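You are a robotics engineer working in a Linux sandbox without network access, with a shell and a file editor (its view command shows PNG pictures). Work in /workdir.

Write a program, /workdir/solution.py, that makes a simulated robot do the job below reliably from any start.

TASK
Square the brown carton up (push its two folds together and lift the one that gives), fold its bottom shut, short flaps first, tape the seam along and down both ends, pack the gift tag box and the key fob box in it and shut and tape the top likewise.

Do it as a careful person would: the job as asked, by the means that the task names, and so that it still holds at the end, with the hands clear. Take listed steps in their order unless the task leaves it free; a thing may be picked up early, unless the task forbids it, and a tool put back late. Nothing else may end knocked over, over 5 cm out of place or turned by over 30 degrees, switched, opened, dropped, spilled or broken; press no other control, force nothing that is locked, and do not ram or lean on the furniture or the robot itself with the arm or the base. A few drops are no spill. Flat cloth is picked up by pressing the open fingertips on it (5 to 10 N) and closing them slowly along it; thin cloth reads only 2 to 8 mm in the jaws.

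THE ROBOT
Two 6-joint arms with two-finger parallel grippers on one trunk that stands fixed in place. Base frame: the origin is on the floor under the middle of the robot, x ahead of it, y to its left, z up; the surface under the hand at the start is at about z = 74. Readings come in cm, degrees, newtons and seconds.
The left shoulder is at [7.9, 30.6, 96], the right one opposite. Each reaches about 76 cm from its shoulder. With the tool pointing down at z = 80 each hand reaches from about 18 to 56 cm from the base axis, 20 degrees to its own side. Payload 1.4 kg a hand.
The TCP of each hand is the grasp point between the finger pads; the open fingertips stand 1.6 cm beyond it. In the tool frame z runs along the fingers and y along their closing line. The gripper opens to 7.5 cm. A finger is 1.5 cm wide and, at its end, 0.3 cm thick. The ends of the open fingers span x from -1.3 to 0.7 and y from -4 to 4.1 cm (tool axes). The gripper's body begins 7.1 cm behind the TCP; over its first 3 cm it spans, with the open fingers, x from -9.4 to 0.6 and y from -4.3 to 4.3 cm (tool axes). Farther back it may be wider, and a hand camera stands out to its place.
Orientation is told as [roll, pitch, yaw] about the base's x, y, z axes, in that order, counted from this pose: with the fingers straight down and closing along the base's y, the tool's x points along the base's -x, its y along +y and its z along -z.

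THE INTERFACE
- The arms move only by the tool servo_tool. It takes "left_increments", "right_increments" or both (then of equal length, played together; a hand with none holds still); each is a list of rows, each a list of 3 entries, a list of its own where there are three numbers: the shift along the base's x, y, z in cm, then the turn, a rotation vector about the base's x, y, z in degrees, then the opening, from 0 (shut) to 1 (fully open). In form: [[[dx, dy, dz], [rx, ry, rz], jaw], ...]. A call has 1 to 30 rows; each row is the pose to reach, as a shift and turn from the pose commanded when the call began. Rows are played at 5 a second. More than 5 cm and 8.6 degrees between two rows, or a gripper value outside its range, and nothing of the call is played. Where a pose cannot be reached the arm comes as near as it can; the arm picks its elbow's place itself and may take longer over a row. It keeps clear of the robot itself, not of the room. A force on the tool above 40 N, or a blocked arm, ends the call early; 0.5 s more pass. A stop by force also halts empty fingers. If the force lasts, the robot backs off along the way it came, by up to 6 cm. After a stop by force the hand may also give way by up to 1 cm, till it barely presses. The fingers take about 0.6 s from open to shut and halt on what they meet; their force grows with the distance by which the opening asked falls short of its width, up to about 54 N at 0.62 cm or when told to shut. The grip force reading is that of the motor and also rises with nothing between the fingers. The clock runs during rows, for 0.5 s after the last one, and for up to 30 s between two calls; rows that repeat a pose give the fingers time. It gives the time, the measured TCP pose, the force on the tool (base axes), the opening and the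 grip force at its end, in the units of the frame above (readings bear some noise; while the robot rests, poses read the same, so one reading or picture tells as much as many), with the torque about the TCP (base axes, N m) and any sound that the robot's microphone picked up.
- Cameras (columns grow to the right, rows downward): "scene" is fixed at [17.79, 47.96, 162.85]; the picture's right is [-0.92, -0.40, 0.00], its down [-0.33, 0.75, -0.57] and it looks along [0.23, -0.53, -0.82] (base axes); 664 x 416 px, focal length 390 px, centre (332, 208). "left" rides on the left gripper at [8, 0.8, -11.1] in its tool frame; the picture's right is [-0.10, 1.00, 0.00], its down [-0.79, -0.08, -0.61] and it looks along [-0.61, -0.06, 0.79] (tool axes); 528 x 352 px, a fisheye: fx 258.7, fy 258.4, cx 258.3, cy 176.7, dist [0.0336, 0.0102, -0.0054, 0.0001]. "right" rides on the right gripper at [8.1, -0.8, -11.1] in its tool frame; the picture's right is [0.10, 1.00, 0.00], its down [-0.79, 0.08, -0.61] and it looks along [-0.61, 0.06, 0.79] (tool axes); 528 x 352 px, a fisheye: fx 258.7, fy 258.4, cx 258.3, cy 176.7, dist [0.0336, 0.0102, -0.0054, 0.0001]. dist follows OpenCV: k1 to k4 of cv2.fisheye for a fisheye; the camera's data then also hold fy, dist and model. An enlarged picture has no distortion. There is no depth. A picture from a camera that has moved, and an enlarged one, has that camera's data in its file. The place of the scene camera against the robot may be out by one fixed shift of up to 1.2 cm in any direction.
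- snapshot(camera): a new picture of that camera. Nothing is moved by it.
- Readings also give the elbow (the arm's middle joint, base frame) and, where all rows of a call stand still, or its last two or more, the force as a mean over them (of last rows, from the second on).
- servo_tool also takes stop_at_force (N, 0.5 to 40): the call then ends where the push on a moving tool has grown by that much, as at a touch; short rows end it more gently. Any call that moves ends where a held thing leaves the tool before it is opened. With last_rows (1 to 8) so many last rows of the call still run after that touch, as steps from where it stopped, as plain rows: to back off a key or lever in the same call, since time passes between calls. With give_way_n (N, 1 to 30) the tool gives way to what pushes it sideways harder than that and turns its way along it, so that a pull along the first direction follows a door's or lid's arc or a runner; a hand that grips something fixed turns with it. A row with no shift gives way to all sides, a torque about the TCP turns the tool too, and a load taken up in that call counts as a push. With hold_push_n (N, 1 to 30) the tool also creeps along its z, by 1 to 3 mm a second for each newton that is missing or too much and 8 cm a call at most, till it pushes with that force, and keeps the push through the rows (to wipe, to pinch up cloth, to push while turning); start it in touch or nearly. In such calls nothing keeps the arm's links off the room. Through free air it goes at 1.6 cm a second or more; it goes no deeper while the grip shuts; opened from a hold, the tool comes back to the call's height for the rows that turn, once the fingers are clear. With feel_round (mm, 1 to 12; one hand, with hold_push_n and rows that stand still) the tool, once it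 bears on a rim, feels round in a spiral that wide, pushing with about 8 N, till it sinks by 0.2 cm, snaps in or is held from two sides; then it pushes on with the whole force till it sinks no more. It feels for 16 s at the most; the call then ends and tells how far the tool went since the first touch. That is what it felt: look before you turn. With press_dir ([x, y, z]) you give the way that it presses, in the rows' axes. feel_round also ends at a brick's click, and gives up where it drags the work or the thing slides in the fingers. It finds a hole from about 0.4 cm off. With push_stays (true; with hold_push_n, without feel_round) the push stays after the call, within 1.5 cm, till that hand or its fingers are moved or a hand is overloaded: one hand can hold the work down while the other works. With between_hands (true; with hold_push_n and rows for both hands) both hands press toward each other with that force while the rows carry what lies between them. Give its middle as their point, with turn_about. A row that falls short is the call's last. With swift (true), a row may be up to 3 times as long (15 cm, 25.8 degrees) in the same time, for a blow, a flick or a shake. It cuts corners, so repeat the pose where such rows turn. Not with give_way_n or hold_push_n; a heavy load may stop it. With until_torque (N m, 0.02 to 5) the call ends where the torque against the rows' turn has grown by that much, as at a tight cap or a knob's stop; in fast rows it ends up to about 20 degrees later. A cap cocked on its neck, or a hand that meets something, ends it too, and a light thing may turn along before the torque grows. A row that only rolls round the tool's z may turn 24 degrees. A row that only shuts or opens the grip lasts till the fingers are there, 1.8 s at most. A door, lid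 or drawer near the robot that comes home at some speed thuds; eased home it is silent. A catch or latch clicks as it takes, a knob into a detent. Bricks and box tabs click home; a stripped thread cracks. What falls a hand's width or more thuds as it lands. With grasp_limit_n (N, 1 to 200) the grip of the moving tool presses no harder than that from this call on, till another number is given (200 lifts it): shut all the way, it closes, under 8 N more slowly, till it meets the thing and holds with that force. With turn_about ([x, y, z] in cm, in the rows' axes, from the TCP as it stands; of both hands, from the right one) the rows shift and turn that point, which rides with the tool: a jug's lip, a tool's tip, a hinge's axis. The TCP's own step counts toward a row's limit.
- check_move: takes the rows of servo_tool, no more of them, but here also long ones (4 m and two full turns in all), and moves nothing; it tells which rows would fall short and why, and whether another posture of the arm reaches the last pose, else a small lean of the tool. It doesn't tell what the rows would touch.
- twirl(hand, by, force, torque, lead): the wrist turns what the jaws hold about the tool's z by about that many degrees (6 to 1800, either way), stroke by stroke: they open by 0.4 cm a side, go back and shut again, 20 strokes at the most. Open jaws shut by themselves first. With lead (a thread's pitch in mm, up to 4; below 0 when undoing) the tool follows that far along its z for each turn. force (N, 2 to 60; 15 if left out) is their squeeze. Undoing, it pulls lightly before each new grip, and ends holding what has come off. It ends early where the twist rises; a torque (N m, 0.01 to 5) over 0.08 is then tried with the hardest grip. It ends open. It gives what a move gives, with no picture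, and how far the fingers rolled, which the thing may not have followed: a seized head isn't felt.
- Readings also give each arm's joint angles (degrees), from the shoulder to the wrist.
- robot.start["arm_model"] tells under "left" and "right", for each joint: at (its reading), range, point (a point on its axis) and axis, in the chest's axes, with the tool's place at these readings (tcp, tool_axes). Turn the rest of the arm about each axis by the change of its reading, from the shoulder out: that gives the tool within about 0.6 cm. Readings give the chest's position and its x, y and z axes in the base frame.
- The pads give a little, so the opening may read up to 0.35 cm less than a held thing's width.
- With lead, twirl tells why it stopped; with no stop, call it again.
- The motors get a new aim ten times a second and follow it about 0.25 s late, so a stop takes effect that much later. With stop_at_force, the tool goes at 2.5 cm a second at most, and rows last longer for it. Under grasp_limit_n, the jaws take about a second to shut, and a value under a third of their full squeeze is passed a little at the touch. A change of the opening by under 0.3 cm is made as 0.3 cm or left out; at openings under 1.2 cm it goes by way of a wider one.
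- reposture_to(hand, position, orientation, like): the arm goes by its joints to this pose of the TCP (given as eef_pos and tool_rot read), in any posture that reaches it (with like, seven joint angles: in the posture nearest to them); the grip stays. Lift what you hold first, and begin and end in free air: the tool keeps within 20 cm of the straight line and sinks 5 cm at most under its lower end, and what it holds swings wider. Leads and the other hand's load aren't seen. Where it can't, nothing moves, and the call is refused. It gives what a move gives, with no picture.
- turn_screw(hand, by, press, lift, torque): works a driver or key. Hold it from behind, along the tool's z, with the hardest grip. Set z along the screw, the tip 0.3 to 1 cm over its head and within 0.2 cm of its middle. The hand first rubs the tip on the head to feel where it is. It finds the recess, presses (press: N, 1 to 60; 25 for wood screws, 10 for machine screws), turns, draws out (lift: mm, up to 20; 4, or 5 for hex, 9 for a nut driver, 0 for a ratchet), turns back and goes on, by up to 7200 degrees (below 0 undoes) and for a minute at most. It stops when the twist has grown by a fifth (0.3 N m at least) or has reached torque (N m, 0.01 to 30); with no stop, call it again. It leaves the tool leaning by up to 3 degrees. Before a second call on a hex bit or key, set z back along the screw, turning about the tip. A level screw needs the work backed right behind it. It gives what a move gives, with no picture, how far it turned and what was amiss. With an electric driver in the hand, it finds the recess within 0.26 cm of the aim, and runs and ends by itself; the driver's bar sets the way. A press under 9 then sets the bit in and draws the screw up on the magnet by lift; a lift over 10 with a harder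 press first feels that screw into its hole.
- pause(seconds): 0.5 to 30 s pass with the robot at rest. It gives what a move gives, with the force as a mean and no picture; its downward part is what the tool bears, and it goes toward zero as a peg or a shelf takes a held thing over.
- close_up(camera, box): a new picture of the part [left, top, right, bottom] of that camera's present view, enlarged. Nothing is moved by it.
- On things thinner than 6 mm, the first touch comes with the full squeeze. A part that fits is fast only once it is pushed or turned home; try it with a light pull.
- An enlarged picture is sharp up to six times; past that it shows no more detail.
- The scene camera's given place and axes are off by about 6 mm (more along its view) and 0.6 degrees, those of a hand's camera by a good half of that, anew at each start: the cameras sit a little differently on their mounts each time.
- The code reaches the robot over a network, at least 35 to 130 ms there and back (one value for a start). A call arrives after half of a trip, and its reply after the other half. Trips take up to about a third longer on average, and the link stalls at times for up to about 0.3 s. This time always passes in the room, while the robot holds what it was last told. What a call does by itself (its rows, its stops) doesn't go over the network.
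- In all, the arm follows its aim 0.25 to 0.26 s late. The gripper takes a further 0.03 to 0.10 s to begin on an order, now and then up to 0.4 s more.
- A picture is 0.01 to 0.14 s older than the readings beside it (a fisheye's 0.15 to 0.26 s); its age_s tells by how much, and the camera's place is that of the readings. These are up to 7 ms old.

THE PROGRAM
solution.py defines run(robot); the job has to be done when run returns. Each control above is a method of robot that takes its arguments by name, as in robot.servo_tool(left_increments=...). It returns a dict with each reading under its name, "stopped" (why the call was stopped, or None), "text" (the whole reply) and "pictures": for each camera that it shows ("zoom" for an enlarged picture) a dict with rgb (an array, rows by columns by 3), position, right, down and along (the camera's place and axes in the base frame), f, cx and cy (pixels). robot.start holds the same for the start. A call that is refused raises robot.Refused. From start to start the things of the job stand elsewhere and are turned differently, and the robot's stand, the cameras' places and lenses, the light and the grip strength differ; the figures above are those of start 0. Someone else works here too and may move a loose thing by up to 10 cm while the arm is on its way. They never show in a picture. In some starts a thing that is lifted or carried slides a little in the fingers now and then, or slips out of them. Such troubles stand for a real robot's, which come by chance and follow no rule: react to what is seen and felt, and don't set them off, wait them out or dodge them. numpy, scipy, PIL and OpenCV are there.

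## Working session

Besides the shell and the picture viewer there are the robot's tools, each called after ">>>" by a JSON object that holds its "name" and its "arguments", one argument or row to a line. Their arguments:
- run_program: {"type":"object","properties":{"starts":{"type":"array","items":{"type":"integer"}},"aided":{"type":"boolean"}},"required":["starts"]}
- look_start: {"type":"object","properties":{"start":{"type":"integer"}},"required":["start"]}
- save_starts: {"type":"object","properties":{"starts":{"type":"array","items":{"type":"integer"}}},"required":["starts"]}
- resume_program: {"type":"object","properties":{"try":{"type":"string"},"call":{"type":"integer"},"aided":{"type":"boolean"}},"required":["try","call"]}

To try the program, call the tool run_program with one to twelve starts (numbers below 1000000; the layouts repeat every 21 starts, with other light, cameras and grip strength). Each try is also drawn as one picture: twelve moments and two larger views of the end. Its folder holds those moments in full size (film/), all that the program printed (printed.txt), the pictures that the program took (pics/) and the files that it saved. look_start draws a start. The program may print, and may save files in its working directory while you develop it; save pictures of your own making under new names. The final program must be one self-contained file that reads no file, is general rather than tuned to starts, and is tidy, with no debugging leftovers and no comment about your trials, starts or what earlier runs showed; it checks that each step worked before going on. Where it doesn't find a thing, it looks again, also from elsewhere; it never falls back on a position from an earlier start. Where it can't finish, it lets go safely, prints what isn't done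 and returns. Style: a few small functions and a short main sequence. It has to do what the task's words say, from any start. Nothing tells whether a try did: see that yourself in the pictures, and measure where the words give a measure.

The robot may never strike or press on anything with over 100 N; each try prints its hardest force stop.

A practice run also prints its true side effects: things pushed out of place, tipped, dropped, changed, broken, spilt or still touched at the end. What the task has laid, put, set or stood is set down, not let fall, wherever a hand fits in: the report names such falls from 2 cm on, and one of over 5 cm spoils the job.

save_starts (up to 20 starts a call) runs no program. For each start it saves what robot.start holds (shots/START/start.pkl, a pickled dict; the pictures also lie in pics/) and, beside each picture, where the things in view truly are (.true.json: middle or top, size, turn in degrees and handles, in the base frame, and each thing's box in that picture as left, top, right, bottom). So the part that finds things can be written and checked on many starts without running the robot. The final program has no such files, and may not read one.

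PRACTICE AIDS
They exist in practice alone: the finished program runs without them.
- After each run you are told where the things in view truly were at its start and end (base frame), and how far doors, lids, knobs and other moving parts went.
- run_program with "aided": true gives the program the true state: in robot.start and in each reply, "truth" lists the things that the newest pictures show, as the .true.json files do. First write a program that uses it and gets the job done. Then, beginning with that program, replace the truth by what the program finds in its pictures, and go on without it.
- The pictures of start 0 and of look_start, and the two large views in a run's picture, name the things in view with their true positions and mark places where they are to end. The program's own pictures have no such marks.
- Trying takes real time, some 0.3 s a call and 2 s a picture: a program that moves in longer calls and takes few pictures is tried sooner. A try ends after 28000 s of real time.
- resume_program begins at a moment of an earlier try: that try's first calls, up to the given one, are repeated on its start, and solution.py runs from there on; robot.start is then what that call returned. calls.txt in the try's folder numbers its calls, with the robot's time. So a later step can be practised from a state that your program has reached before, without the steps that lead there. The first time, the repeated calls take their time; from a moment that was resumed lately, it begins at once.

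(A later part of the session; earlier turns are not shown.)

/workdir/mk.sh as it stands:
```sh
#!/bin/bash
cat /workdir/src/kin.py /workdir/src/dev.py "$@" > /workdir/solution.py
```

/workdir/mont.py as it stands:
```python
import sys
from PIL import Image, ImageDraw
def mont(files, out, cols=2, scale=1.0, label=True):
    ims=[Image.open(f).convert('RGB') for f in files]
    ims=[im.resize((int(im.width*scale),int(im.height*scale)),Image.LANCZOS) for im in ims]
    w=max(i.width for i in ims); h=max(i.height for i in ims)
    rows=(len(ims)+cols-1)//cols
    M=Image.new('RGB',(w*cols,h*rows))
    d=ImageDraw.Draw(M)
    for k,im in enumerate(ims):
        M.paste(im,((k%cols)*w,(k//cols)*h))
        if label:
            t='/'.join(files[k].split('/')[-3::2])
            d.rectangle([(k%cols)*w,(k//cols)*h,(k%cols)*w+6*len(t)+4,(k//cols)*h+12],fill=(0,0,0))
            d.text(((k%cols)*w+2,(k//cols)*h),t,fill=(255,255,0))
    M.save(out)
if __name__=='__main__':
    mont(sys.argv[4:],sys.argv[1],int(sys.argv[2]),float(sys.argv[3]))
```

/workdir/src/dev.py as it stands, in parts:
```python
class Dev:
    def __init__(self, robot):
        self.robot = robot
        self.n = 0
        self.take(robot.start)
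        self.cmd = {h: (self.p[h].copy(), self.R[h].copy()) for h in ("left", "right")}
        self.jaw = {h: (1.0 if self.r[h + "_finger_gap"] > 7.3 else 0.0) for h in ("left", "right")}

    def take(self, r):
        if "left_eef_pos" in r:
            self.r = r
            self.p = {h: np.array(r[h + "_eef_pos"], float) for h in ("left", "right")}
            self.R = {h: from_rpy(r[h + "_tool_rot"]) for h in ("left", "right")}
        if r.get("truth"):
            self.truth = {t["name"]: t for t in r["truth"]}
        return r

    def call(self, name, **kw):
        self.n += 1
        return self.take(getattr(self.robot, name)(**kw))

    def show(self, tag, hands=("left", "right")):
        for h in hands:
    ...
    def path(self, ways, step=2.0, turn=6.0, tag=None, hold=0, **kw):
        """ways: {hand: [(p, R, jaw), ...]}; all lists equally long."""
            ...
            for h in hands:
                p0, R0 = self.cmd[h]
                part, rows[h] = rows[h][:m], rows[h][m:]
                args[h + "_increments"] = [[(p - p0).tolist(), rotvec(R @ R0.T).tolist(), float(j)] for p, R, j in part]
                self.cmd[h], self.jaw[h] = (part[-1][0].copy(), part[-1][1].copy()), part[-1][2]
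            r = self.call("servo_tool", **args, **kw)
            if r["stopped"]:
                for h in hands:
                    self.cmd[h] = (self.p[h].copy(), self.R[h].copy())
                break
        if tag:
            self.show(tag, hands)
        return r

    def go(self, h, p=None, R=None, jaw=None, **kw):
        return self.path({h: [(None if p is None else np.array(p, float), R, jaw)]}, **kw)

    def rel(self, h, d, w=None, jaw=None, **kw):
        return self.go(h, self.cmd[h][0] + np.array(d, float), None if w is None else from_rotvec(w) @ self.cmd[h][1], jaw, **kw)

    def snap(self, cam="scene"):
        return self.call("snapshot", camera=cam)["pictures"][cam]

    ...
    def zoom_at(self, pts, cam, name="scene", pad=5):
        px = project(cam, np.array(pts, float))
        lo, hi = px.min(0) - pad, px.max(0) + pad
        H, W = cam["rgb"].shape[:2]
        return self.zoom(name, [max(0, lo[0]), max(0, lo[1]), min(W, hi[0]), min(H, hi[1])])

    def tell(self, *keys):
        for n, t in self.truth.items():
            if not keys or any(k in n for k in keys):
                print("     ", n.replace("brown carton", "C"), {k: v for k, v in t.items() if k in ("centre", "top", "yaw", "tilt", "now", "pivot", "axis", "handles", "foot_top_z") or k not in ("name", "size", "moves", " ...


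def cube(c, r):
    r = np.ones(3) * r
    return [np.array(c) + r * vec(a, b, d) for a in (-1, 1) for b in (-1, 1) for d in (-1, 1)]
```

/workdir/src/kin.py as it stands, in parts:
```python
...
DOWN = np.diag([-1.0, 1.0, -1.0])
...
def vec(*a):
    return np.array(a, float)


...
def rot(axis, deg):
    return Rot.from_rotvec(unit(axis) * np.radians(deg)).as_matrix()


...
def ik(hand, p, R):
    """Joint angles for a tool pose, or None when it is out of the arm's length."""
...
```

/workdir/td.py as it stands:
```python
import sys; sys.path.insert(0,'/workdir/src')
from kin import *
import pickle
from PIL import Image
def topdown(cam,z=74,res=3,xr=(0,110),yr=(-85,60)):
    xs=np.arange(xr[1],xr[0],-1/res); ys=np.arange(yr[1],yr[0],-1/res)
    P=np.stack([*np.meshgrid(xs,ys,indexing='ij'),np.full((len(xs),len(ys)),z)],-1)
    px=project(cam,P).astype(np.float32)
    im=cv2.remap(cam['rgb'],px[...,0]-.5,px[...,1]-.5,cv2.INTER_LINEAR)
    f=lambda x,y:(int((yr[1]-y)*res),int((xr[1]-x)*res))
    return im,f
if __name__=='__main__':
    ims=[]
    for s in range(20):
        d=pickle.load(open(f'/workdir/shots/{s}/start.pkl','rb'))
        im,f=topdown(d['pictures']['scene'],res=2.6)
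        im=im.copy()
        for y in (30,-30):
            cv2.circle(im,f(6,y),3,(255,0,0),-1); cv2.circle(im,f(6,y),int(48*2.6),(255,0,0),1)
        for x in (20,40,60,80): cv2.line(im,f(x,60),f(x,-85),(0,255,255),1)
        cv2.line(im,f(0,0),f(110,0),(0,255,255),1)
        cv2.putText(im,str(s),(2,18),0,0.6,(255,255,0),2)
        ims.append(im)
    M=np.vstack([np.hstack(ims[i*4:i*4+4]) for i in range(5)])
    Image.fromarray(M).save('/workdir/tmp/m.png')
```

>>> {"name": "run_program", "arguments": {
  "starts": [1],
  "aided": true
}}

```text
start 1: the program ran to its end; ended at 12 s after 16 calls; force stops 0; side effects: none; picture: runs/004_start1/film.png
truly, at the start (base frame, cm): brown carton middle [44.4, -16.6, 74.2], turned -104.0 degrees; gift tag box middle [51.8, 1.7, 77.7], turned 69.0 degrees; brown carton inside top [40.1, -15.5, 81.8], turned -104.0 degrees; key fob box middle [52.6, 12.9, 77.0], turned -109.0 degrees; brown carton right bottom flap middle [31.8, -32.5, 74.4], turned to -0.0 degrees (shut 90.0, open 0.0); brown carton back bottom flap middle [32.2, -29.0, 75.1], turned to 0.0 degrees (shut 90.0, open 0.0); brown carton back wall middle [40.8, -31.1, 75.1], turned to 178.0 degrees (shut 90.0, open 0.0); blue tape gun middle [47.1, -56.3, 76.9], turned 0.0 degrees; brown carton back top flap middle [49.5, -33.2, 75.1], turned to 0.0 degrees (shut 90.0, open 0.0); brown carton front bottom flap middle [35.8, -14.5, 74.2], turned to 0.0 degrees (shut 90.0, open 0.0)
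truly, at the end (base frame, cm): brown carton middle [44.4, -16.6, 74.2], turned -104.0 degrees; gift tag box middle [51.8, 1.7, 77.7], turned 69.0 degrees; brown carton inside top [40.1, -15.5, 81.8], turned -104.0 degrees; key fob box middle [52.6, 12.9, 77.0], turned -109.0 degrees; blue tape gun middle [47.1, -56.3, 76.9], turned 0.0 degrees; brown carton right top flap middle [48.3, -36.5, 74.4], turned to -0.0 degrees (shut 90.0, open 0.0); brown carton right wall middle [40.0, -34.6, 74.4], turned to 2.0 degrees (shut 90.0, open 0.0); brown carton back top flap middle [49.5, -33.2, 75.1], turned to 0.0 degrees (shut 90.0, open 0.0); brown carton back wall middle [40.8, -31.1, 75.1], turned to 178.0 degrees (shut 90.0, open 0.0); brown carton right bottom flap middle [31.8, -32.5, 74.4], turned to -0.0 degrees (shut 90.0, open 0.0); brown carton back bottom flap middle [32.2, -29.0, 75.1], turned to 0.0 degrees (shut 90.0, open 0.0); brown carton front top flap middle [53.0, -18.7, 74.2], turned to 0.0 degrees (shut 90.0, open 0.0); pink cloth middle [89.7, -61.2, 75.5], its own corners [[82.7, -57.3, 74.1], [79.2, -63.0, 75.0], [98.9, -63.7, 74.1], [96.3, -51.3, 74.1]], 30% lying open
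truly, parts that move: brown carton right bottom flap turns from 90 (shut) to 0 (open) degrees: -0 at the start, -0 to -0 on the way, -0 at the end; brown carton back bottom flap turns from 90 (shut) to 0 (open) degrees: 0 at the start, 0 to 0 on the way, 0 at the end; brown carton back wall turns from 90 (shut) to 0 (open) degrees: 178 at the start, 178 to 178 on the way, 178 at the end; brown carton back top flap turns from 90 (shut) to 0 (open) degrees: 0 at the start, 0 to 0 on the way, 0 at the end; brown carton front bottom flap turns from 90 (shut) to 0 (open) degrees: 0 at the start, 0 to 0 on the way, 0 at the end; brown carton front top flap turns from 90 (shut) to 0 (open) degrees: 0 at the start, 0 to 0 on the way, 0 at the end; brown carton right top flap turns from 90 (shut) to 0 (open) degrees: -0 at the start, -0 to -0 on the way, -0 at the end; brown carton right wall turns from 90 (shut) to 0 (open) degrees: 2 at the start, 2 to 2 on the way, 2 at the end
.8]
right_ft_torque: [-0.05, -0.04, 0.0]
right_finger_gap: 7.51
right_grip_force: 0.1
right_joint angles: [-35.3, 48.2, 0.0, 49.9, 81.5, 90.2, -35.3]
right_elbow: [23.72, -42.48, 113.6]
right joints allow a turn about the tool's z of: [160.0, -80.0]
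chest position: [0.01, 0.01, 96.0]
chest axes: [[1.0, 0.0, 0.0], [0.0, 1.0, 0.0], [0.0, 0.0, 1.0]]
['stopped', 'text', 't', 'left_eef_pos', 'left_tool_rot', 'left_force', 'left_ft_torque', 'left_finger_gap', 'left_grip_force', 'left_joint angles', 'left_elbow', 'right_eef_pos', 'right_tool_rot', 'right_force', 'right_ft_torque', 'right_finger_gap', 'right_grip_force', 'right_joint angles', 'right_elbow', "right joints allow a turn about the tool's z of", 'chest position', 'chest axes', 'truth', 'pictures'] []
      C {'centre': [44.4, -16.6, 74.2], 'yaw': -104.0, 'tilt': 0, 'foot_top_z': [74.0, 74.3]}
      gift tag box {'centre': [51.8, 1.7, 77.7], 'yaw': 69.0, 'tilt': 0, 'foot_top_z': [74.0, 81.5]}
      C inside {'top': [40.1, -15.5, 81.8], 'yaw': -104.0}
      key fob box {'centre': [52.6, 12.9, 77.0], 'yaw': -109.0, 'tilt': 0, 'foot_top_z': [74.0, 80.0]}
      blue tape gun {'centre': [47.1, -56.3, 76.9], 'yaw': 0.0, 'tilt': 0, 'foot_top_z': [74.0, 79.8], 'handles': [[37.7, -58.1, 76.9]]}
      C back top flap {'centre': [49.5, -33.2, 75.1], 'handles': [[52.4, -33.9, 75.1]], 'axis': [0.24, 0.97, 0.0], 'pivot': [45.8, -32.3, 75.1], 'now': 0.0}
      C back wall {'centre': [40.8, -31.1, 75.1], 'axis': [-0.97, 0.24, 0.0], 'pivot': [38.2, -41.8, 74.9], 'now': 178.0}
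      C right bottom flap {'centre': [31.8, -32.5, 74.4], 'handles': [[29.4, -29.5, 74.4]], 'axis': [0.24, 0.97, -0.03], 'pivot': [35.5, -33.4, 74.4], 'now': -0.0}
      C back bottom flap {'centre': [32.2, -29.0, 75.1], 'handles': [[28.5, -31.8, 75.1]], 'axis': [-0.24, -0.97, 0.0], 'pivot': [35.9, -29.9, 75.1], 'now': 0.0}
      C front top flap {'centre': [53.0, -18.7, 74.2], 'handles': [[55.9, -19.4, 74.2]], 'axis': [-0.24, -0.97, 0.0], 'pivot': [49.3, -17.8, 74.2], 'now': 0.0}
[4] b r p [ 55.94 -62.06  86.47] rpy [  0.2 -45.5 -30. ] err [-0.06 -0.06  0.47] [-0.1 -0.5  0.1] F [1.5, -0.9, 0.6] T [0.0, 0.09, 0.04] gap 7.51 0.1 
[9] c r p [ 58.17 -45.11  87.89] rpy [  0.  -25.  -60.1] err [ 0.17 -0.11 -0.11] [-0.   0.  -0.1] F [-8.6, 1.9, -1.3] T [0.01, -0.02, 0.07] gap 7.51 0.1 
[13] d r p [ 45.84 -61.83  85.85] rpy [-0.  -9.8 39.7] err [-0.16  0.17 -0.15] [-0.1  0.2 -0.3] F [0.5, 0.6, -0.5] T [-0.01, -0.02, -0.04] gap 7.51 0.0 
33.57016348838806
```

```bash
cd /workdir; ls runs/004_start1/pics/*.png; python3 mont.py tmp/m.png 3 0.9 $(ls runs/004_start1/pics/*.png | tail -12)
```

```text
runs/004_start1/pics/000_left.png
runs/004_start1/pics/000_right.png
runs/004_start1/pics/000_scene.png
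runs/004_start1/pics/002_right.png
runs/004_start1/pics/003_zoom.png
runs/004_start1/pics/006_right.png
runs/004_start1/pics/007_zoom.png
runs/004_start1/pics/008_zoom.png
runs/004_start1/pics/009_zoom.png
runs/004_start1/pics/011_right.png
runs/004_start1/pics/012_zoom.png
runs/004_start1/pics/013_zoom.png
runs/004_start1/pics/016_right.png
runs/004_start1/pics/017_zoom.png
runs/004_start1/pics/018_zoom.png
```

View /workdir/tmp/m.png

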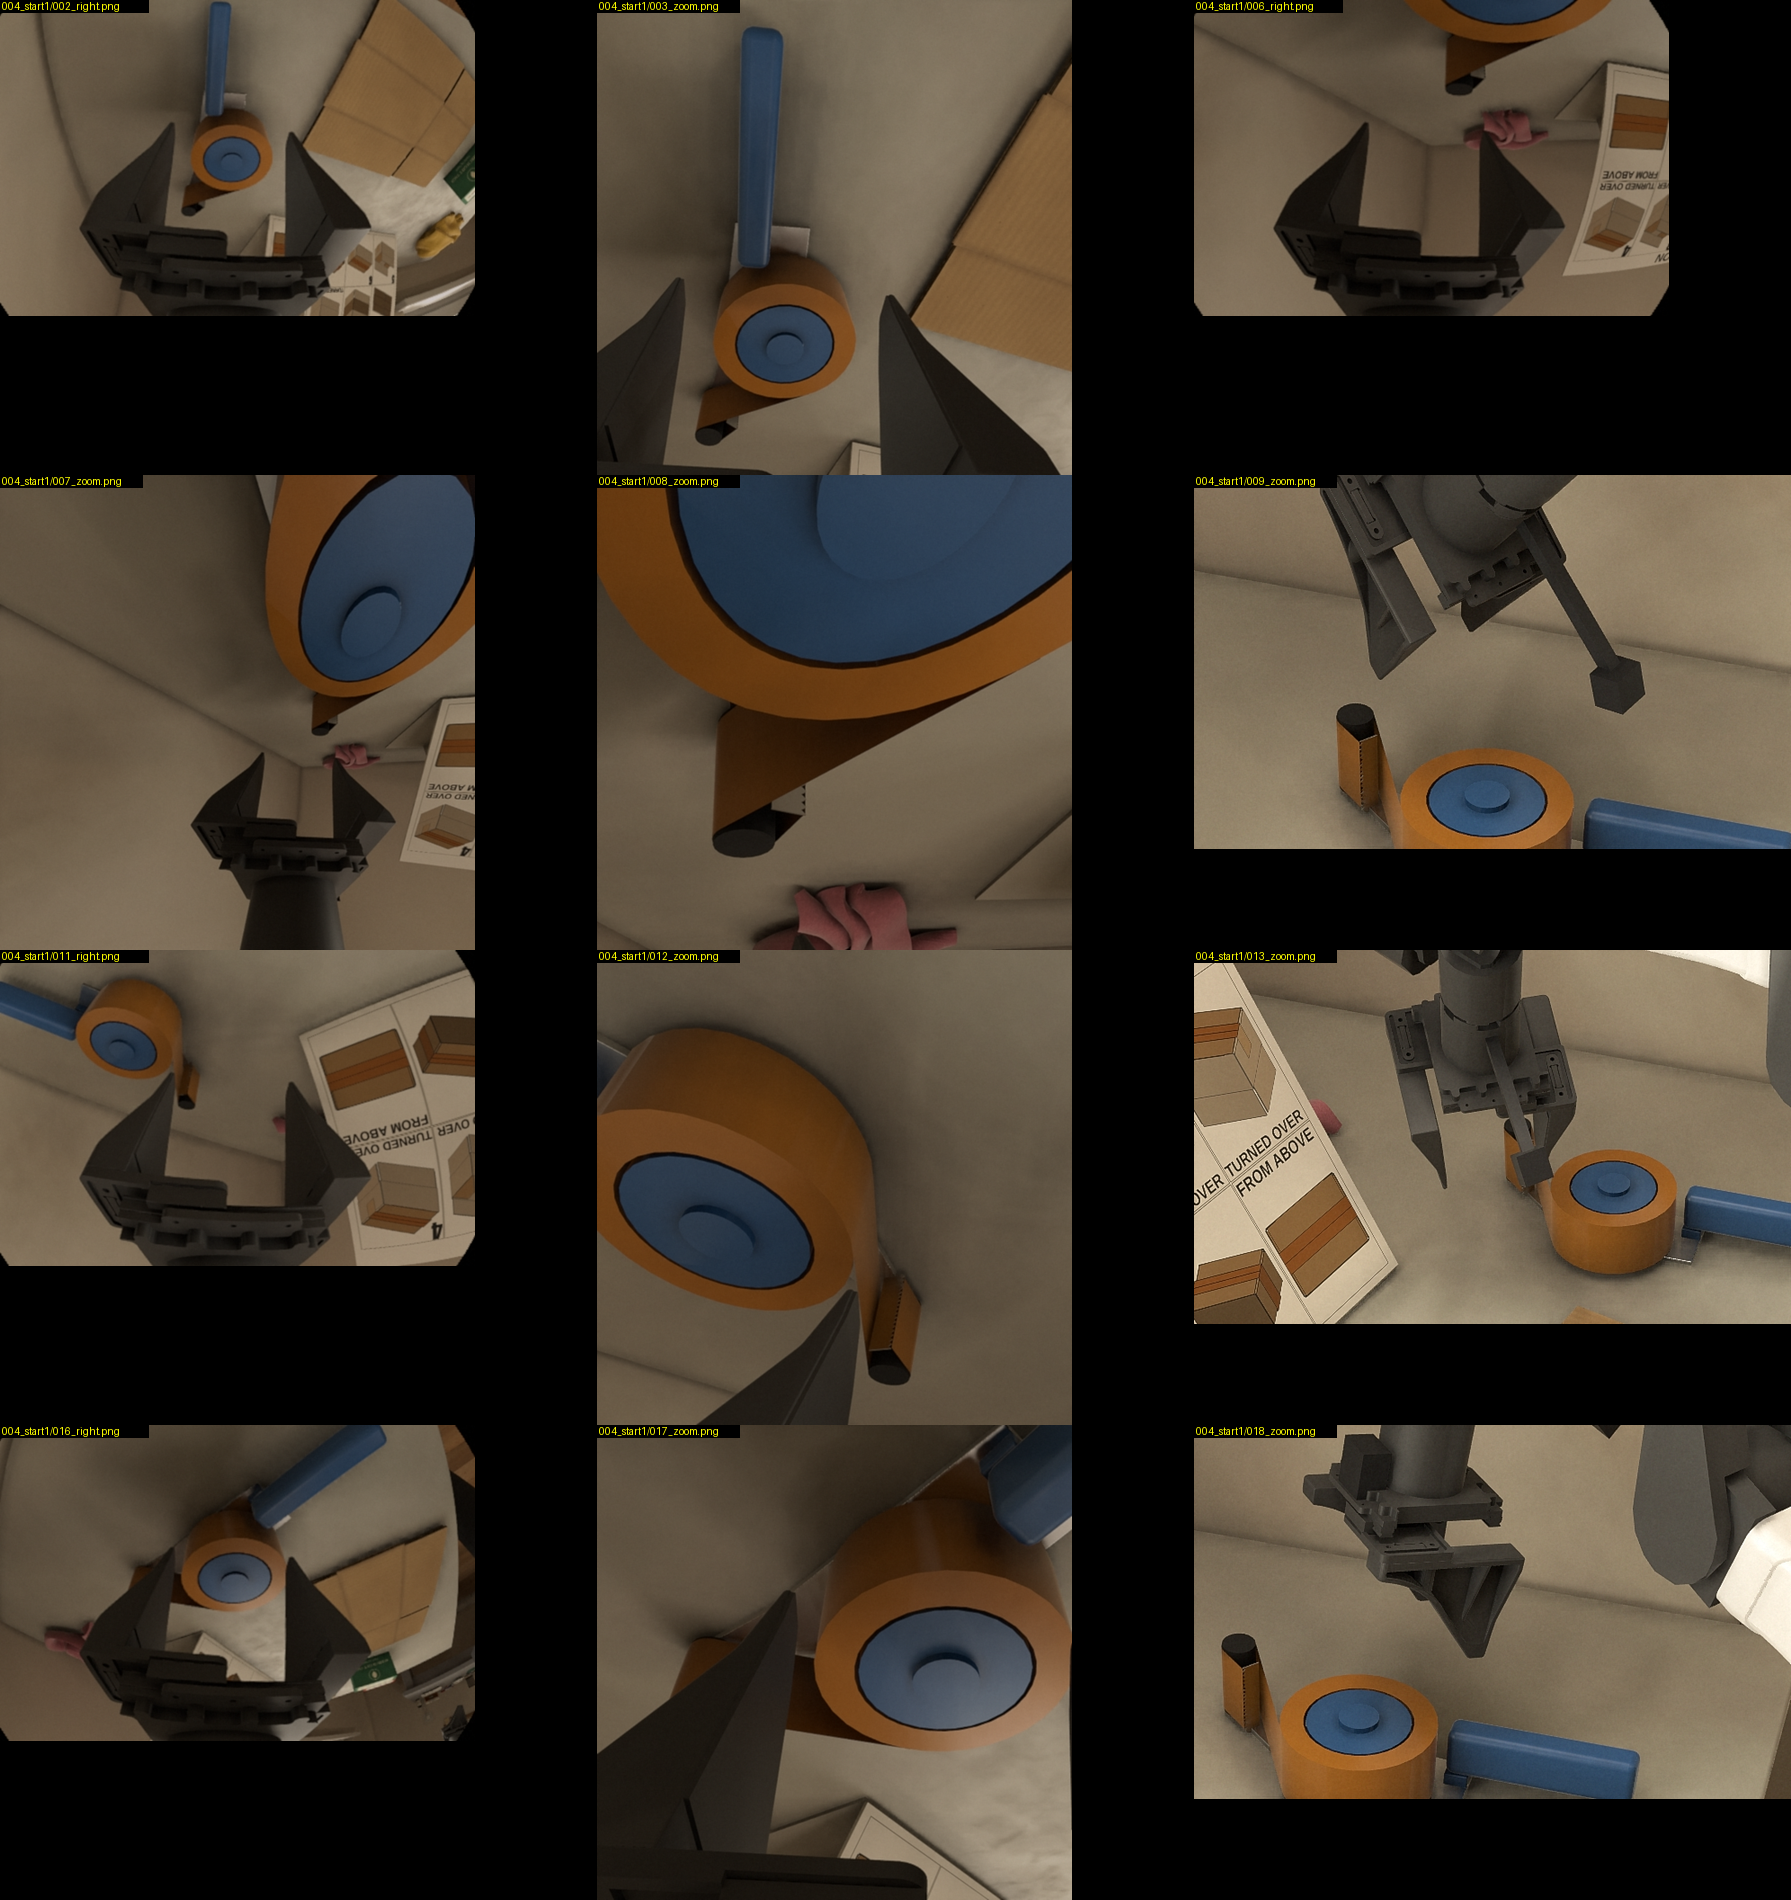

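```bash
cd /workdir; cat > exp/e2.py <<'EOF'
def run(robot):
    d = Dev(robot)
    sc = robot.start["pictures"]["scene"]
    g = d.truth["blue tape gun"]
    c = np.array(g["centre"]); R = rot(Z, g["yaw"])
    d.zoom_at(cube(c, [16, 7, 3]), sc)
    d.zoom_at(cube(c + R @ vec(13, -3, 0), [4, 4, 3]), sc)
    d.zoom_at(cube(c + R @ vec(-4, 0, 0), [4, 4, 3]), sc)
    d.tell("gun")
EOF
./mk.sh exp/e2.py
```

```text
(no output)
```

>>> {"name": "run_program", "arguments": {
  "starts": [6],
  "aided": true
}}

```text
start 6: the program ran to its end; ended at 0 s after 3 calls; force stops 0; side effects: none; picture: runs/005_start6/film.png
truly, at the start (base frame, cm): brown carton middle [51.2, -11.2, 74.2], turned -90.0 degrees; gift tag box middle [60.7, 9.0, 77.7], turned -160.0 degrees; brown carton inside top [46.7, -11.2, 81.8], turned -90.0 degrees; key fob box middle [51.6, 20.3, 77.0], turned -180.0 degrees; brown carton back bottom flap middle [42.3, -26.2, 75.1], turned to 0.0 degrees (shut 90.0, open 0.0); blue tape gun middle [52.2, -50.2, 76.9], turned 0.0 degrees; brown carton back wall middle [51.2, -26.2, 75.1], turned to 178.0 degrees (shut 90.0, open 0.0)
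truly, at the end (base frame, cm): brown carton middle [51.2, -11.2, 74.2], turned -90.0 degrees; gift tag box middle [60.7, 9.0, 77.7], turned -160.0 degrees; brown carton inside top [46.7, -11.2, 81.8], turned -90.0 degrees; key fob box middle [51.6, 20.3, 77.0], turned -180.0 degrees; brown carton back bottom flap middle [42.3, -26.2, 75.1], turned to 0.0 degrees (shut 90.0, open 0.0); blue tape gun middle [52.2, -50.2, 76.9], turned 0.0 degrees; brown carton back wall middle [51.2, -26.2, 75.1], turned to 178.0 degrees (shut 90.0, open 0.0)
truly, parts that move: brown carton back bottom flap turns from 90 (shut) to 0 (open) degrees: 0 at the start, 0 to 0 on the way, 0 at the end; brown carton back wall turns from 90 (shut) to 0 (open) degrees: 178 at the start, 178 to 178 on the way, 178 at the end
      blue tape gun {'centre': [52.2, -50.2, 76.9], 'yaw': 0.0, 'tilt': 0, 'foot_top_z': [74.0, 79.8], 'handles': [[42.8, -51.9, 76.9]]}
```

```bash
cd /workdir; cat > pic.py <<'EOF'
import sys,json; sys.path.insert(0,'/workdir/src')
from kin import *
from PIL import Image
def load(f):
    c=json.load(open(f.replace('.png','.json')))
    c={k:(np.array(v) if isinstance(v,list) else v) for k,v in c.items()}
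    c['rgb']=np.array(Image.open(f).convert('RGB')); return c
EOF
python3 - <<'EOF'
from pic import *
from td import topdown
c=load('runs/005_start6/pics/001_zoom.png')
ims=[]
for z in (79.4,74.2):
    im,f=topdown(c,z=z,res=24,xr=(34,70),yr=(-59,-41)); im=cv2.convertScaleAbs(im,alpha=1.7)
    for x in range(34,71,2): cv2.line(im,f(x,-41),f(x,-41.6),(0,255,255),1); cv2.putText(im,str(x),f(x,-41.6),0,0.4,(255,255,0),1); 
    for y in range(-59,-41,2): cv2.line(im,f(70,y),f(69.4,y),(0,255,255),1); cv2.putText(im,str(y),f(69,y),0,0.4,(255,255,0),1)
    for x in range(34,71,2):
        for y in range(-59,-41,2): cv2.circle(im,f(x,y),1,(0,255,255),-1)
    ims.append(im)
z=load('runs/005_start6/pics/002_zoom.png')['rgb']; z2=load('runs/005_start6/pics/003_zoom.png')['rgb']
zz=cv2.convertScaleAbs(np.vstack([z,z2]),alpha=1.7); zz=np.pad(zz,((0,ims[0].shape[0]-zz.shape[0]),(0,0),(0,0)))
Image.fromarray(np.hstack(ims+[zz])).save('tmp/m.png')
EOF
```

```text
(no output)
```

View /workdir/tmp/m.png

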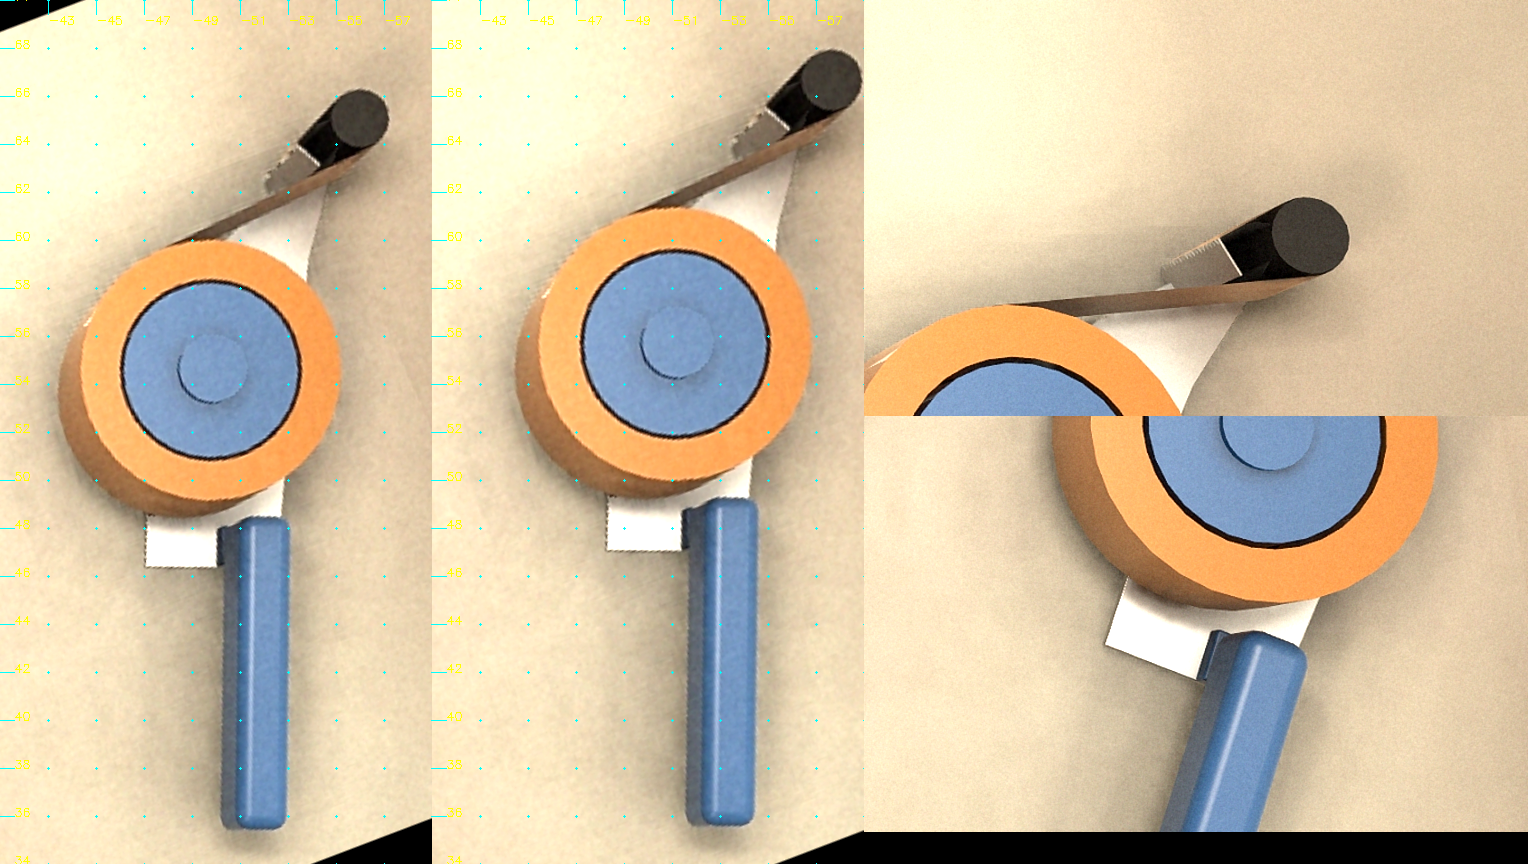

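```bash
cd /workdir
cat >> src/dev.py <<'EOF'

def aim(az, tilt, roll=0.0):
    """Tool tilted from straight down toward azimuth az, then rolled about its own z."""
    return rot(Z, az) @ rot(Y, -tilt) @ DOWN @ rot(Z, roll)


def tcp_for(tip, R):
    return np.array(tip, float) - R @ vec(-0.3, 0, 1.6)


def angles(d):
    return {n.replace("brown carton ", ""): t["now"] for n, t in d.truth.items() if "now" in t}

EOF
cat > exp/e3.py <<'EOF'
def run(robot):
    d = Dev(robot)
    sc = robot.start["pictures"]["scene"]
    C = d.truth["brown carton"]
    c = np.array(C["centre"]); u = rot(Z, C["yaw"]) @ X   # to the right
    RL, RR = aim(-60, 35), aim(50, 35)
    L = c - u * 11.0; H = c + u * 11.0
    d.path({"left": [(tcp_for(L - u * 2.5 + Z * 12, RL), RL, 0)], "right": [(tcp_for(H + u * 17.5 + Z * 12, RR), RR, 0)]}, tag="above")
    d.path({"left": [(tcp_for(L - u * 2.0 + Z * 2, RL), RL, 0)], "right": [(tcp_for(H + u * 17.5 + Z * 2, RR), RR, 0)]}, tag="low")
    for h in ("left", "right"):
        for k in range(7):
            d.rel(h, [0, 0, -0.4], tag="down", step=0.2)
    d.snap()
    d.zoom_at(cube(c + u * 7, [14, 24, 8]), sc)
    d.snap("right"); d.snap("left")
    print(angles(d))
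EOF
./mk.sh exp/e3.py; python3 - <<'EOF'
exec(open('/workdir/solution.py').read())
RL, RR = aim(-60, 35), aim(50, 35)
print(ik('left',tcp_for([39.5,8,74.3],RL),RL))
for t in range(0,130,20):
    print(ik('right',tcp_for([39.5,-15.8-15*np.cos(np.radians(t)),74.3+15*np.sin(np.radians(t))],RR),RR))
EOF
```

```text
[-27.89  31.1  127.64  -9.41  17.75  27.2 ]
[-12.16  25.89 134.77   1.23 -30.48 -57.19]
[-10.44  15.52 132.89  12.53 -29.93 -55.3 ]
[ -5.39   7.4  130.28  20.62 -28.17 -49.88]
[  2.5    2.51 127.39  24.79 -25.02 -41.8 ]
[ 12.01   1.45 124.58  25.08 -20.67 -32.61]
[ 21.45   4.16 122.14  22.1  -15.91 -24.03]
[ 29.34   9.94 120.28  16.55 -11.68 -17.17]
```

>>> {"name": "run_program", "arguments": {
  "starts": [16],
  "aided": true
}}

```text
start 16: the program ran to its end; ended at 22 s after 20 calls; force stops 0; side effects: none; picture: runs/006_start16/film.png
truly, at the start (base frame, cm): brown carton middle [39.5, -4.8, 74.2], turned -89.0 degrees; gift tag box middle [51.8, 11.9, 77.7], turned -81.0 degrees; brown carton inside top [35.0, -4.8, 81.8], turned -89.0 degrees; key fob box middle [34.3, 26.5, 77.0], turned -155.0 degrees; blue tape gun middle [43.1, -43.8, 76.9], turned 17.0 degrees; brown carton right bottom flap middle [31.2, -23.4, 74.4], turned to -0.0 degrees (shut 90.0, open 0.0); brown carton back bottom flap middle [30.7, -19.9, 75.1], turned to 0.0 degrees (shut 90.0, open 0.0); brown carton back wall middle [39.6, -19.8, 75.1], turned to 178.0 degrees (shut 90.0, open 0.0); brown carton back top flap middle [48.5, -19.7, 75.1], turned to 0.0 degrees (shut 90.0, open 0.0)
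truly, at the end (base frame, cm): brown carton middle [39.5, -4.8, 74.2], turned -89.0 degrees; gift tag box middle [51.8, 11.9, 77.7], turned -81.0 degrees; brown carton inside top [35.0, -4.8, 81.8], turned -89.0 degrees; key fob box middle [34.3, 26.5, 77.0], turned -155.0 degrees; brown carton right wall middle [39.7, -23.3, 74.4], turned to 2.0 degrees (shut 90.0, open 0.0); brown carton left wall middle [39.4, -1.3, 74.8], turned to 2.0 degrees (shut 90.0, open 0.0); blue tape gun middle [43.1, -43.8, 76.9], turned 17.0 degrees; brown carton right bottom flap middle [31.2, -23.4, 74.4], turned to -0.0 degrees (shut 90.0, open 0.0); brown carton left bottom flap middle [31.0, -1.4, 74.8], turned to 0.0 degrees (shut 90.0, open 0.0); brown carton right top flap middle [48.1, -23.2, 74.4], turned to -0.0 degrees (shut 90.0, open 0.0); brown carton back wall middle [39.6, -19.8, 75.1], turned to 178.0 degrees (shut 90.0, open 0.0); brown carton left top flap middle [47.9, -1.2, 74.8], turned to 0.0 degrees (shut 90.0, open 0.0); brown carton back bottom flap middle [30.7, -19.9, 75.1], turned to 0.0 degrees (shut 90.0, open 0.0); brown carton front bottom flap middle [30.6, -4.9, 74.2], turned to 0.0 degrees (shut 90.0, open 0.0); brown carton back top flap middle [48.5, -19.7, 75.1], turned to 0.0 degrees (shut 90.0, open 0.0); brown carton front top flap middle [48.4, -4.7, 74.2], turned to 0.0 degrees (shut 90.0, open 0.0)
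truly, parts that move: brown carton right bottom flap turns from 90 (shut) to 0 (open) degrees: -0 at the start, -0 to -0 on the way, -0 at the end; brown carton back bottom flap turns from 90 (shut) to 0 (open) degrees: 0 at the start, 0 to 0 on the way, 0 at the end; brown carton back wall turns from 90 (shut) to 0 (open) degrees: 178 at the start, 178 to 178 on the way, 178 at the end; brown carton back top flap turns from 90 (shut) to 0 (open) degrees: 0 at the start, 0 to 0 on the way, 0 at the end; brown carton left wall turns from 90 (shut) to 0 (open) degrees: 2 at the start, 2 to 2 on the way, 2 at the end; brown carton left bottom flap turns from 90 (shut) to 0 (open) degrees: 0 at the start, 0 to 0 on the way, 0 at the end; brown carton left top flap turns from 90 (shut) to 0 (open) degrees: 0 at the start, 0 to 0 on the way, 0 at the end; brown carton front bottom flap turns from 90 (shut) to 0 (open) degrees: 0 at the start, 0 to 0 on the way, 0 at the end
6 -0.12  0.13] [ 0.  -0.3 -0.1] F [-0.3, -1.8, 0.7] T [0.01, 0.05, 0.0] gap 0.0 40.1 
[3] down l p [38.75  9.22 77.11] rpy [  0.  -35.1 -60.1] err [0.06 0.01 0.17] [-0.1 -0.  -0.1] F [-0.2, 0.0, 0.9] T [0.0, 0.03, -0.01] gap 0.0 40.6 
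[4] down l p [38.85  9.25 76.75] rpy [  0.1 -35.2 -60. ] err [0.16 0.04 0.21] [-0.1 -0.2  0.1] F [0.1, -0.3, 1.4] T [0.02, 0.05, 0.04] gap 0.0 39.9 
[5] down l p [38.81  9.18 76.34] rpy [  0.  -35.1 -60.1] err [ 0.12 -0.03  0.2 ] [-0.1 -0.  -0.1] F [0.2, -0.5, 1.4] T [0.03, 0.0, -0.01] gap 0.0 39.6 
[6] down l p [38.77  9.21 75.91] rpy [  0.  -35.1 -60.1] err [0.08 0.   0.17] [-0.1 -0.  -0.1] F [0.4, 0.3, -0.3] T [0.04, 0.03, -0.04] gap 0.0 40.0 
[7] down l p [38.81  9.18 75.62] rpy [  0.  -35.1 -60.1] err [ 0.12 -0.03  0.28] [-0.1 -0.  -0.1] F [-1.5, 1.5, 2.6] T [0.01, 0.04, -0.01] gap 0.0 39.9 
[8] down l p [38.81  9.16 75.62] rpy [  0.  -35.1 -60.1] err [ 0.12 -0.05  0.68] [-0.1 -0.  -0.1] F [0.3, 1.0, 4.9] T [0.05, 0.04, -0.03] gap 0.0 40.0 
[9] down l p [38.8   9.17 75.58] rpy [  0.  -35.2 -60.1] err [ 0.11 -0.04  1.04] [-0.2 -0.1 -0.1] F [-4.2, 3.0, 10.3] T [0.1, -0.01, 0.0] gap 0.0 39.3 
[10] down r p [ 39.36 -34.36  77.1 ] rpy [ -0.3 -35.2  49.9] err [ 0.11 -0.17  0.16] [-0.  -0.3 -0.3] F [1.6, 0.0, -0.9] T [0.01, 0.05, -0.01] gap 0.0 39.9 
[11] down r p [ 39.3  -34.2   76.71] rpy [ -0.2 -35.2  50. ] err [ 0.05 -0.01  0.17] [ 0.  -0.3 -0.1] F [0.8, 0.1, 1.6] T [-0.05, -0.01, 0.02] gap 0.0 39.5 
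[12] down r p [ 39.42 -34.23  76.25] rpy [ -0.3 -35.2  50. ] err [ 0.17 -0.04  0.11] [-0.  -0.3 -0.2] F [-0.9, -0.6, 1.6] T [0.0, 0.02, -0.01] gap 0.0 39.9 
[13] down r p [ 39.37 -34.2   76.14] rpy [ -0.2 -35.2  50. ] err [ 0.12 -0.01  0.4 ] [ 0.  -0.3 -0.1] F [-0.6, -1.3, 3.0] T [0.05, 0.05, 0.04] gap 0.0 40.7 
[14] down r p [ 39.36 -34.25  76.11] rpy [ -0.2 -35.2  49.9] err [ 0.11 -0.06  0.77] [ 0.  -0.3 -0.2] F [-3.2, -0.2, 7.5] T [-0.06, 0.06, -0.01] gap 0.0 40.2 
[15] down r p [ 39.36 -34.24  76.07] rpy [  0.1 -35.6  49.5] err [ 0.11 -0.05  1.13] [ 0.5 -0.3 -0.4] F [-3.6, -0.9, 10.0] T [-0.05, 0.11, 0.01] gap 0.0 40.2 
[16] down r p [ 39.36 -34.27  76.02] rpy [  0.5 -36.   49. ] err [ 0.11 -0.08  1.48] [ 1.  -0.3 -0.7] F [-6.5, -0.4, 14.4] T [-0.03, 0.1, -0.02] gap 0.0 40.0 
{'right wall': 2.0, 'left wall': 2.0, 'right bottom flap': -0.0, 'left bottom flap': 0.0, 'right top flap': -0.0, 'back wall': 178.0, 'left top flap': 0.0, 'back bottom flap': 0.0, 'front bottom flap': 0.0, 'back top flap': 0.0, 'front top flap': 0.0}
```

```bash
cd /workdir; python3 - <<'EOF'
s=open('src/dev.py').read()
s=s.replace('''        self.jaw = {h: (1.0 if self.r[h + "_finger_gap"] > 7.3 else 0.0) for h in ("left", "right")}
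''','''        self.jaw = {h: (1.0 if self.r[h + "_finger_gap"] > 7.3 else 0.0) for h in ("left", "right")}
        self.mem = {}
        self.log = {}
        if "STATE" in globals():
            self.n = STATE["n"]
            self.cmd = {h: (np.array(v[0]), np.array(v[1])) for h, v in STATE["cmd"].items()}
            self.jaw = STATE["jaw"]
            self.mem = STATE["mem"]
            self.truth = {**STATE["truth"], **getattr(self, "truth", {})}

    def save(self):
        import json
        self.log[self.n] = json.loads(json.dumps({"n": self.n, "cmd": self.cmd, "jaw": self.jaw, "mem": self.mem, "truth": getattr(self, "truth", {}),
              "p": self.p, "R": self.R}, default=lambda a: a.tolist()))
        json.dump(self.log, open("state.json", "w"))
''')
s=s.replace('''        return self.take(getattr(self.robot, name)(**kw))''','''        r = self.take(getattr(self.robot, name)(**kw))
        self.save()
        return r''')
s=s.replace('''                    self.cmd[h] = (self.p[h].copy(), self.R[h].copy())
                break''','''                    self.cmd[h] = (self.p[h].copy(), self.R[h].copy())
                self.save()
                break''')
s=s.replace('''            self.truth = {t["name"]: t for t in r["truth"]}''','''            self.seen = {t["name"]: t for t in r["truth"]}
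            self.truth = {**getattr(self, "truth", {}), **self.seen}''')
s=s.replace('for n, t in d.truth.items() if "now" in t','for n, t in sorted(d.seen.items()) if "now" in t').replace('n.replace("brown carton ", "")','"".join(w[0] for w in n.split()[2:]).upper()')
s=s.replace('for n, t in self.truth.items():\n            if not keys','for n, t in self.seen.items():\n            if not keys')
open('src/dev.py','w').write(s)
EOF
cat > mk.sh <<'EOF'
#!/bin/bash
# mk.sh exp.py [run call]
cd /workdir
cat src/kin.py src/dev.py > solution.py
[ -f src/more.py ] && cat src/more.py >> solution.py
if [ -n "$2" ]; then python3 - "$2" "$3" >> solution.py <<'PY'
import sys,json,glob
f=glob.glob(f'/workdir/runs/{int(sys.argv[1]):03d}_*/**/state.json',recursive=True)[0]
print('STATE =',repr(json.load(open(f))[sys.argv[2]]))
PY
fi
cat "$1" >> solution.py
EOF
cat > exp/e3.py <<'EOF'
def touch(d, h, direction=-Z, depth=3.0, step=0.4, lag=0.45):
    for k in range(int(depth / step)):
        d.rel(h, np.array(direction) * step, step=0.2)
        e = (d.cmd[h][0] - d.p[h]) @ direction
        if e > lag:
            break
    return d.p[h].copy()

def run(robot):
    d = Dev(robot)
    sc = robot.start["pictures"]["scene"]
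    C = d.truth["brown carton"]
    c = np.array(C["centre"]); u = rot(Z, C["yaw"]) @ X   # to the right
    RL, RR = aim(-60, 35), aim(50, 35)
    L = c - u * 11.0; H = c + u * 11.0
    d.path({"left": [(tcp_for(L - u * 2.5 + Z * 12, RL), RL, 0)], "right": [(tcp_for(H + u * 17.5 + Z * 12, RR), RR, 0)]})
    d.path({"left": [(tcp_for(L - u * 2.0 + Z * 1.2, RL), RL, 0)], "right": [(tcp_for(H + u * 17.5 + Z * 1.2, RR), RR, 0)]})
    for h in ("left", "right"):
        p = touch(d, h)
        d.go(h, [*d.cmd[h][0][:2], p[2] - 0.05], tag="at table")
    d.rel("left", u * 1.5, step=0.5, tag="in")
    z0 = d.cmd["right"][0][2]
    for k in range(4):
        d.rel("right", -u * 0.7, step=0.5, tag="in")
    d.snap()
    print(angles(d)); d.tell("carton inside")
    p0 = d.cmd["right"][0].copy()
    for t in (4, 8, 15, 30, 45, 60, 75, 90):
        a = np.radians(t)
        d.go("right", p0 + u * (14.7 * np.cos(a) - 14.7) + Z * 14.7 * np.sin(a), step=1, tag=f"arc {t}")
        print(angles(d), d.r["left_force"])
        if t in (15, 45, 90):
            d.zoom_at(cube(c + u * 7 + Z * 6, [14, 20, 8]), sc)
    d.snap("right"); d.snap("left")
EOF
./mk.sh exp/e3.py
```

```text
(no output)
```

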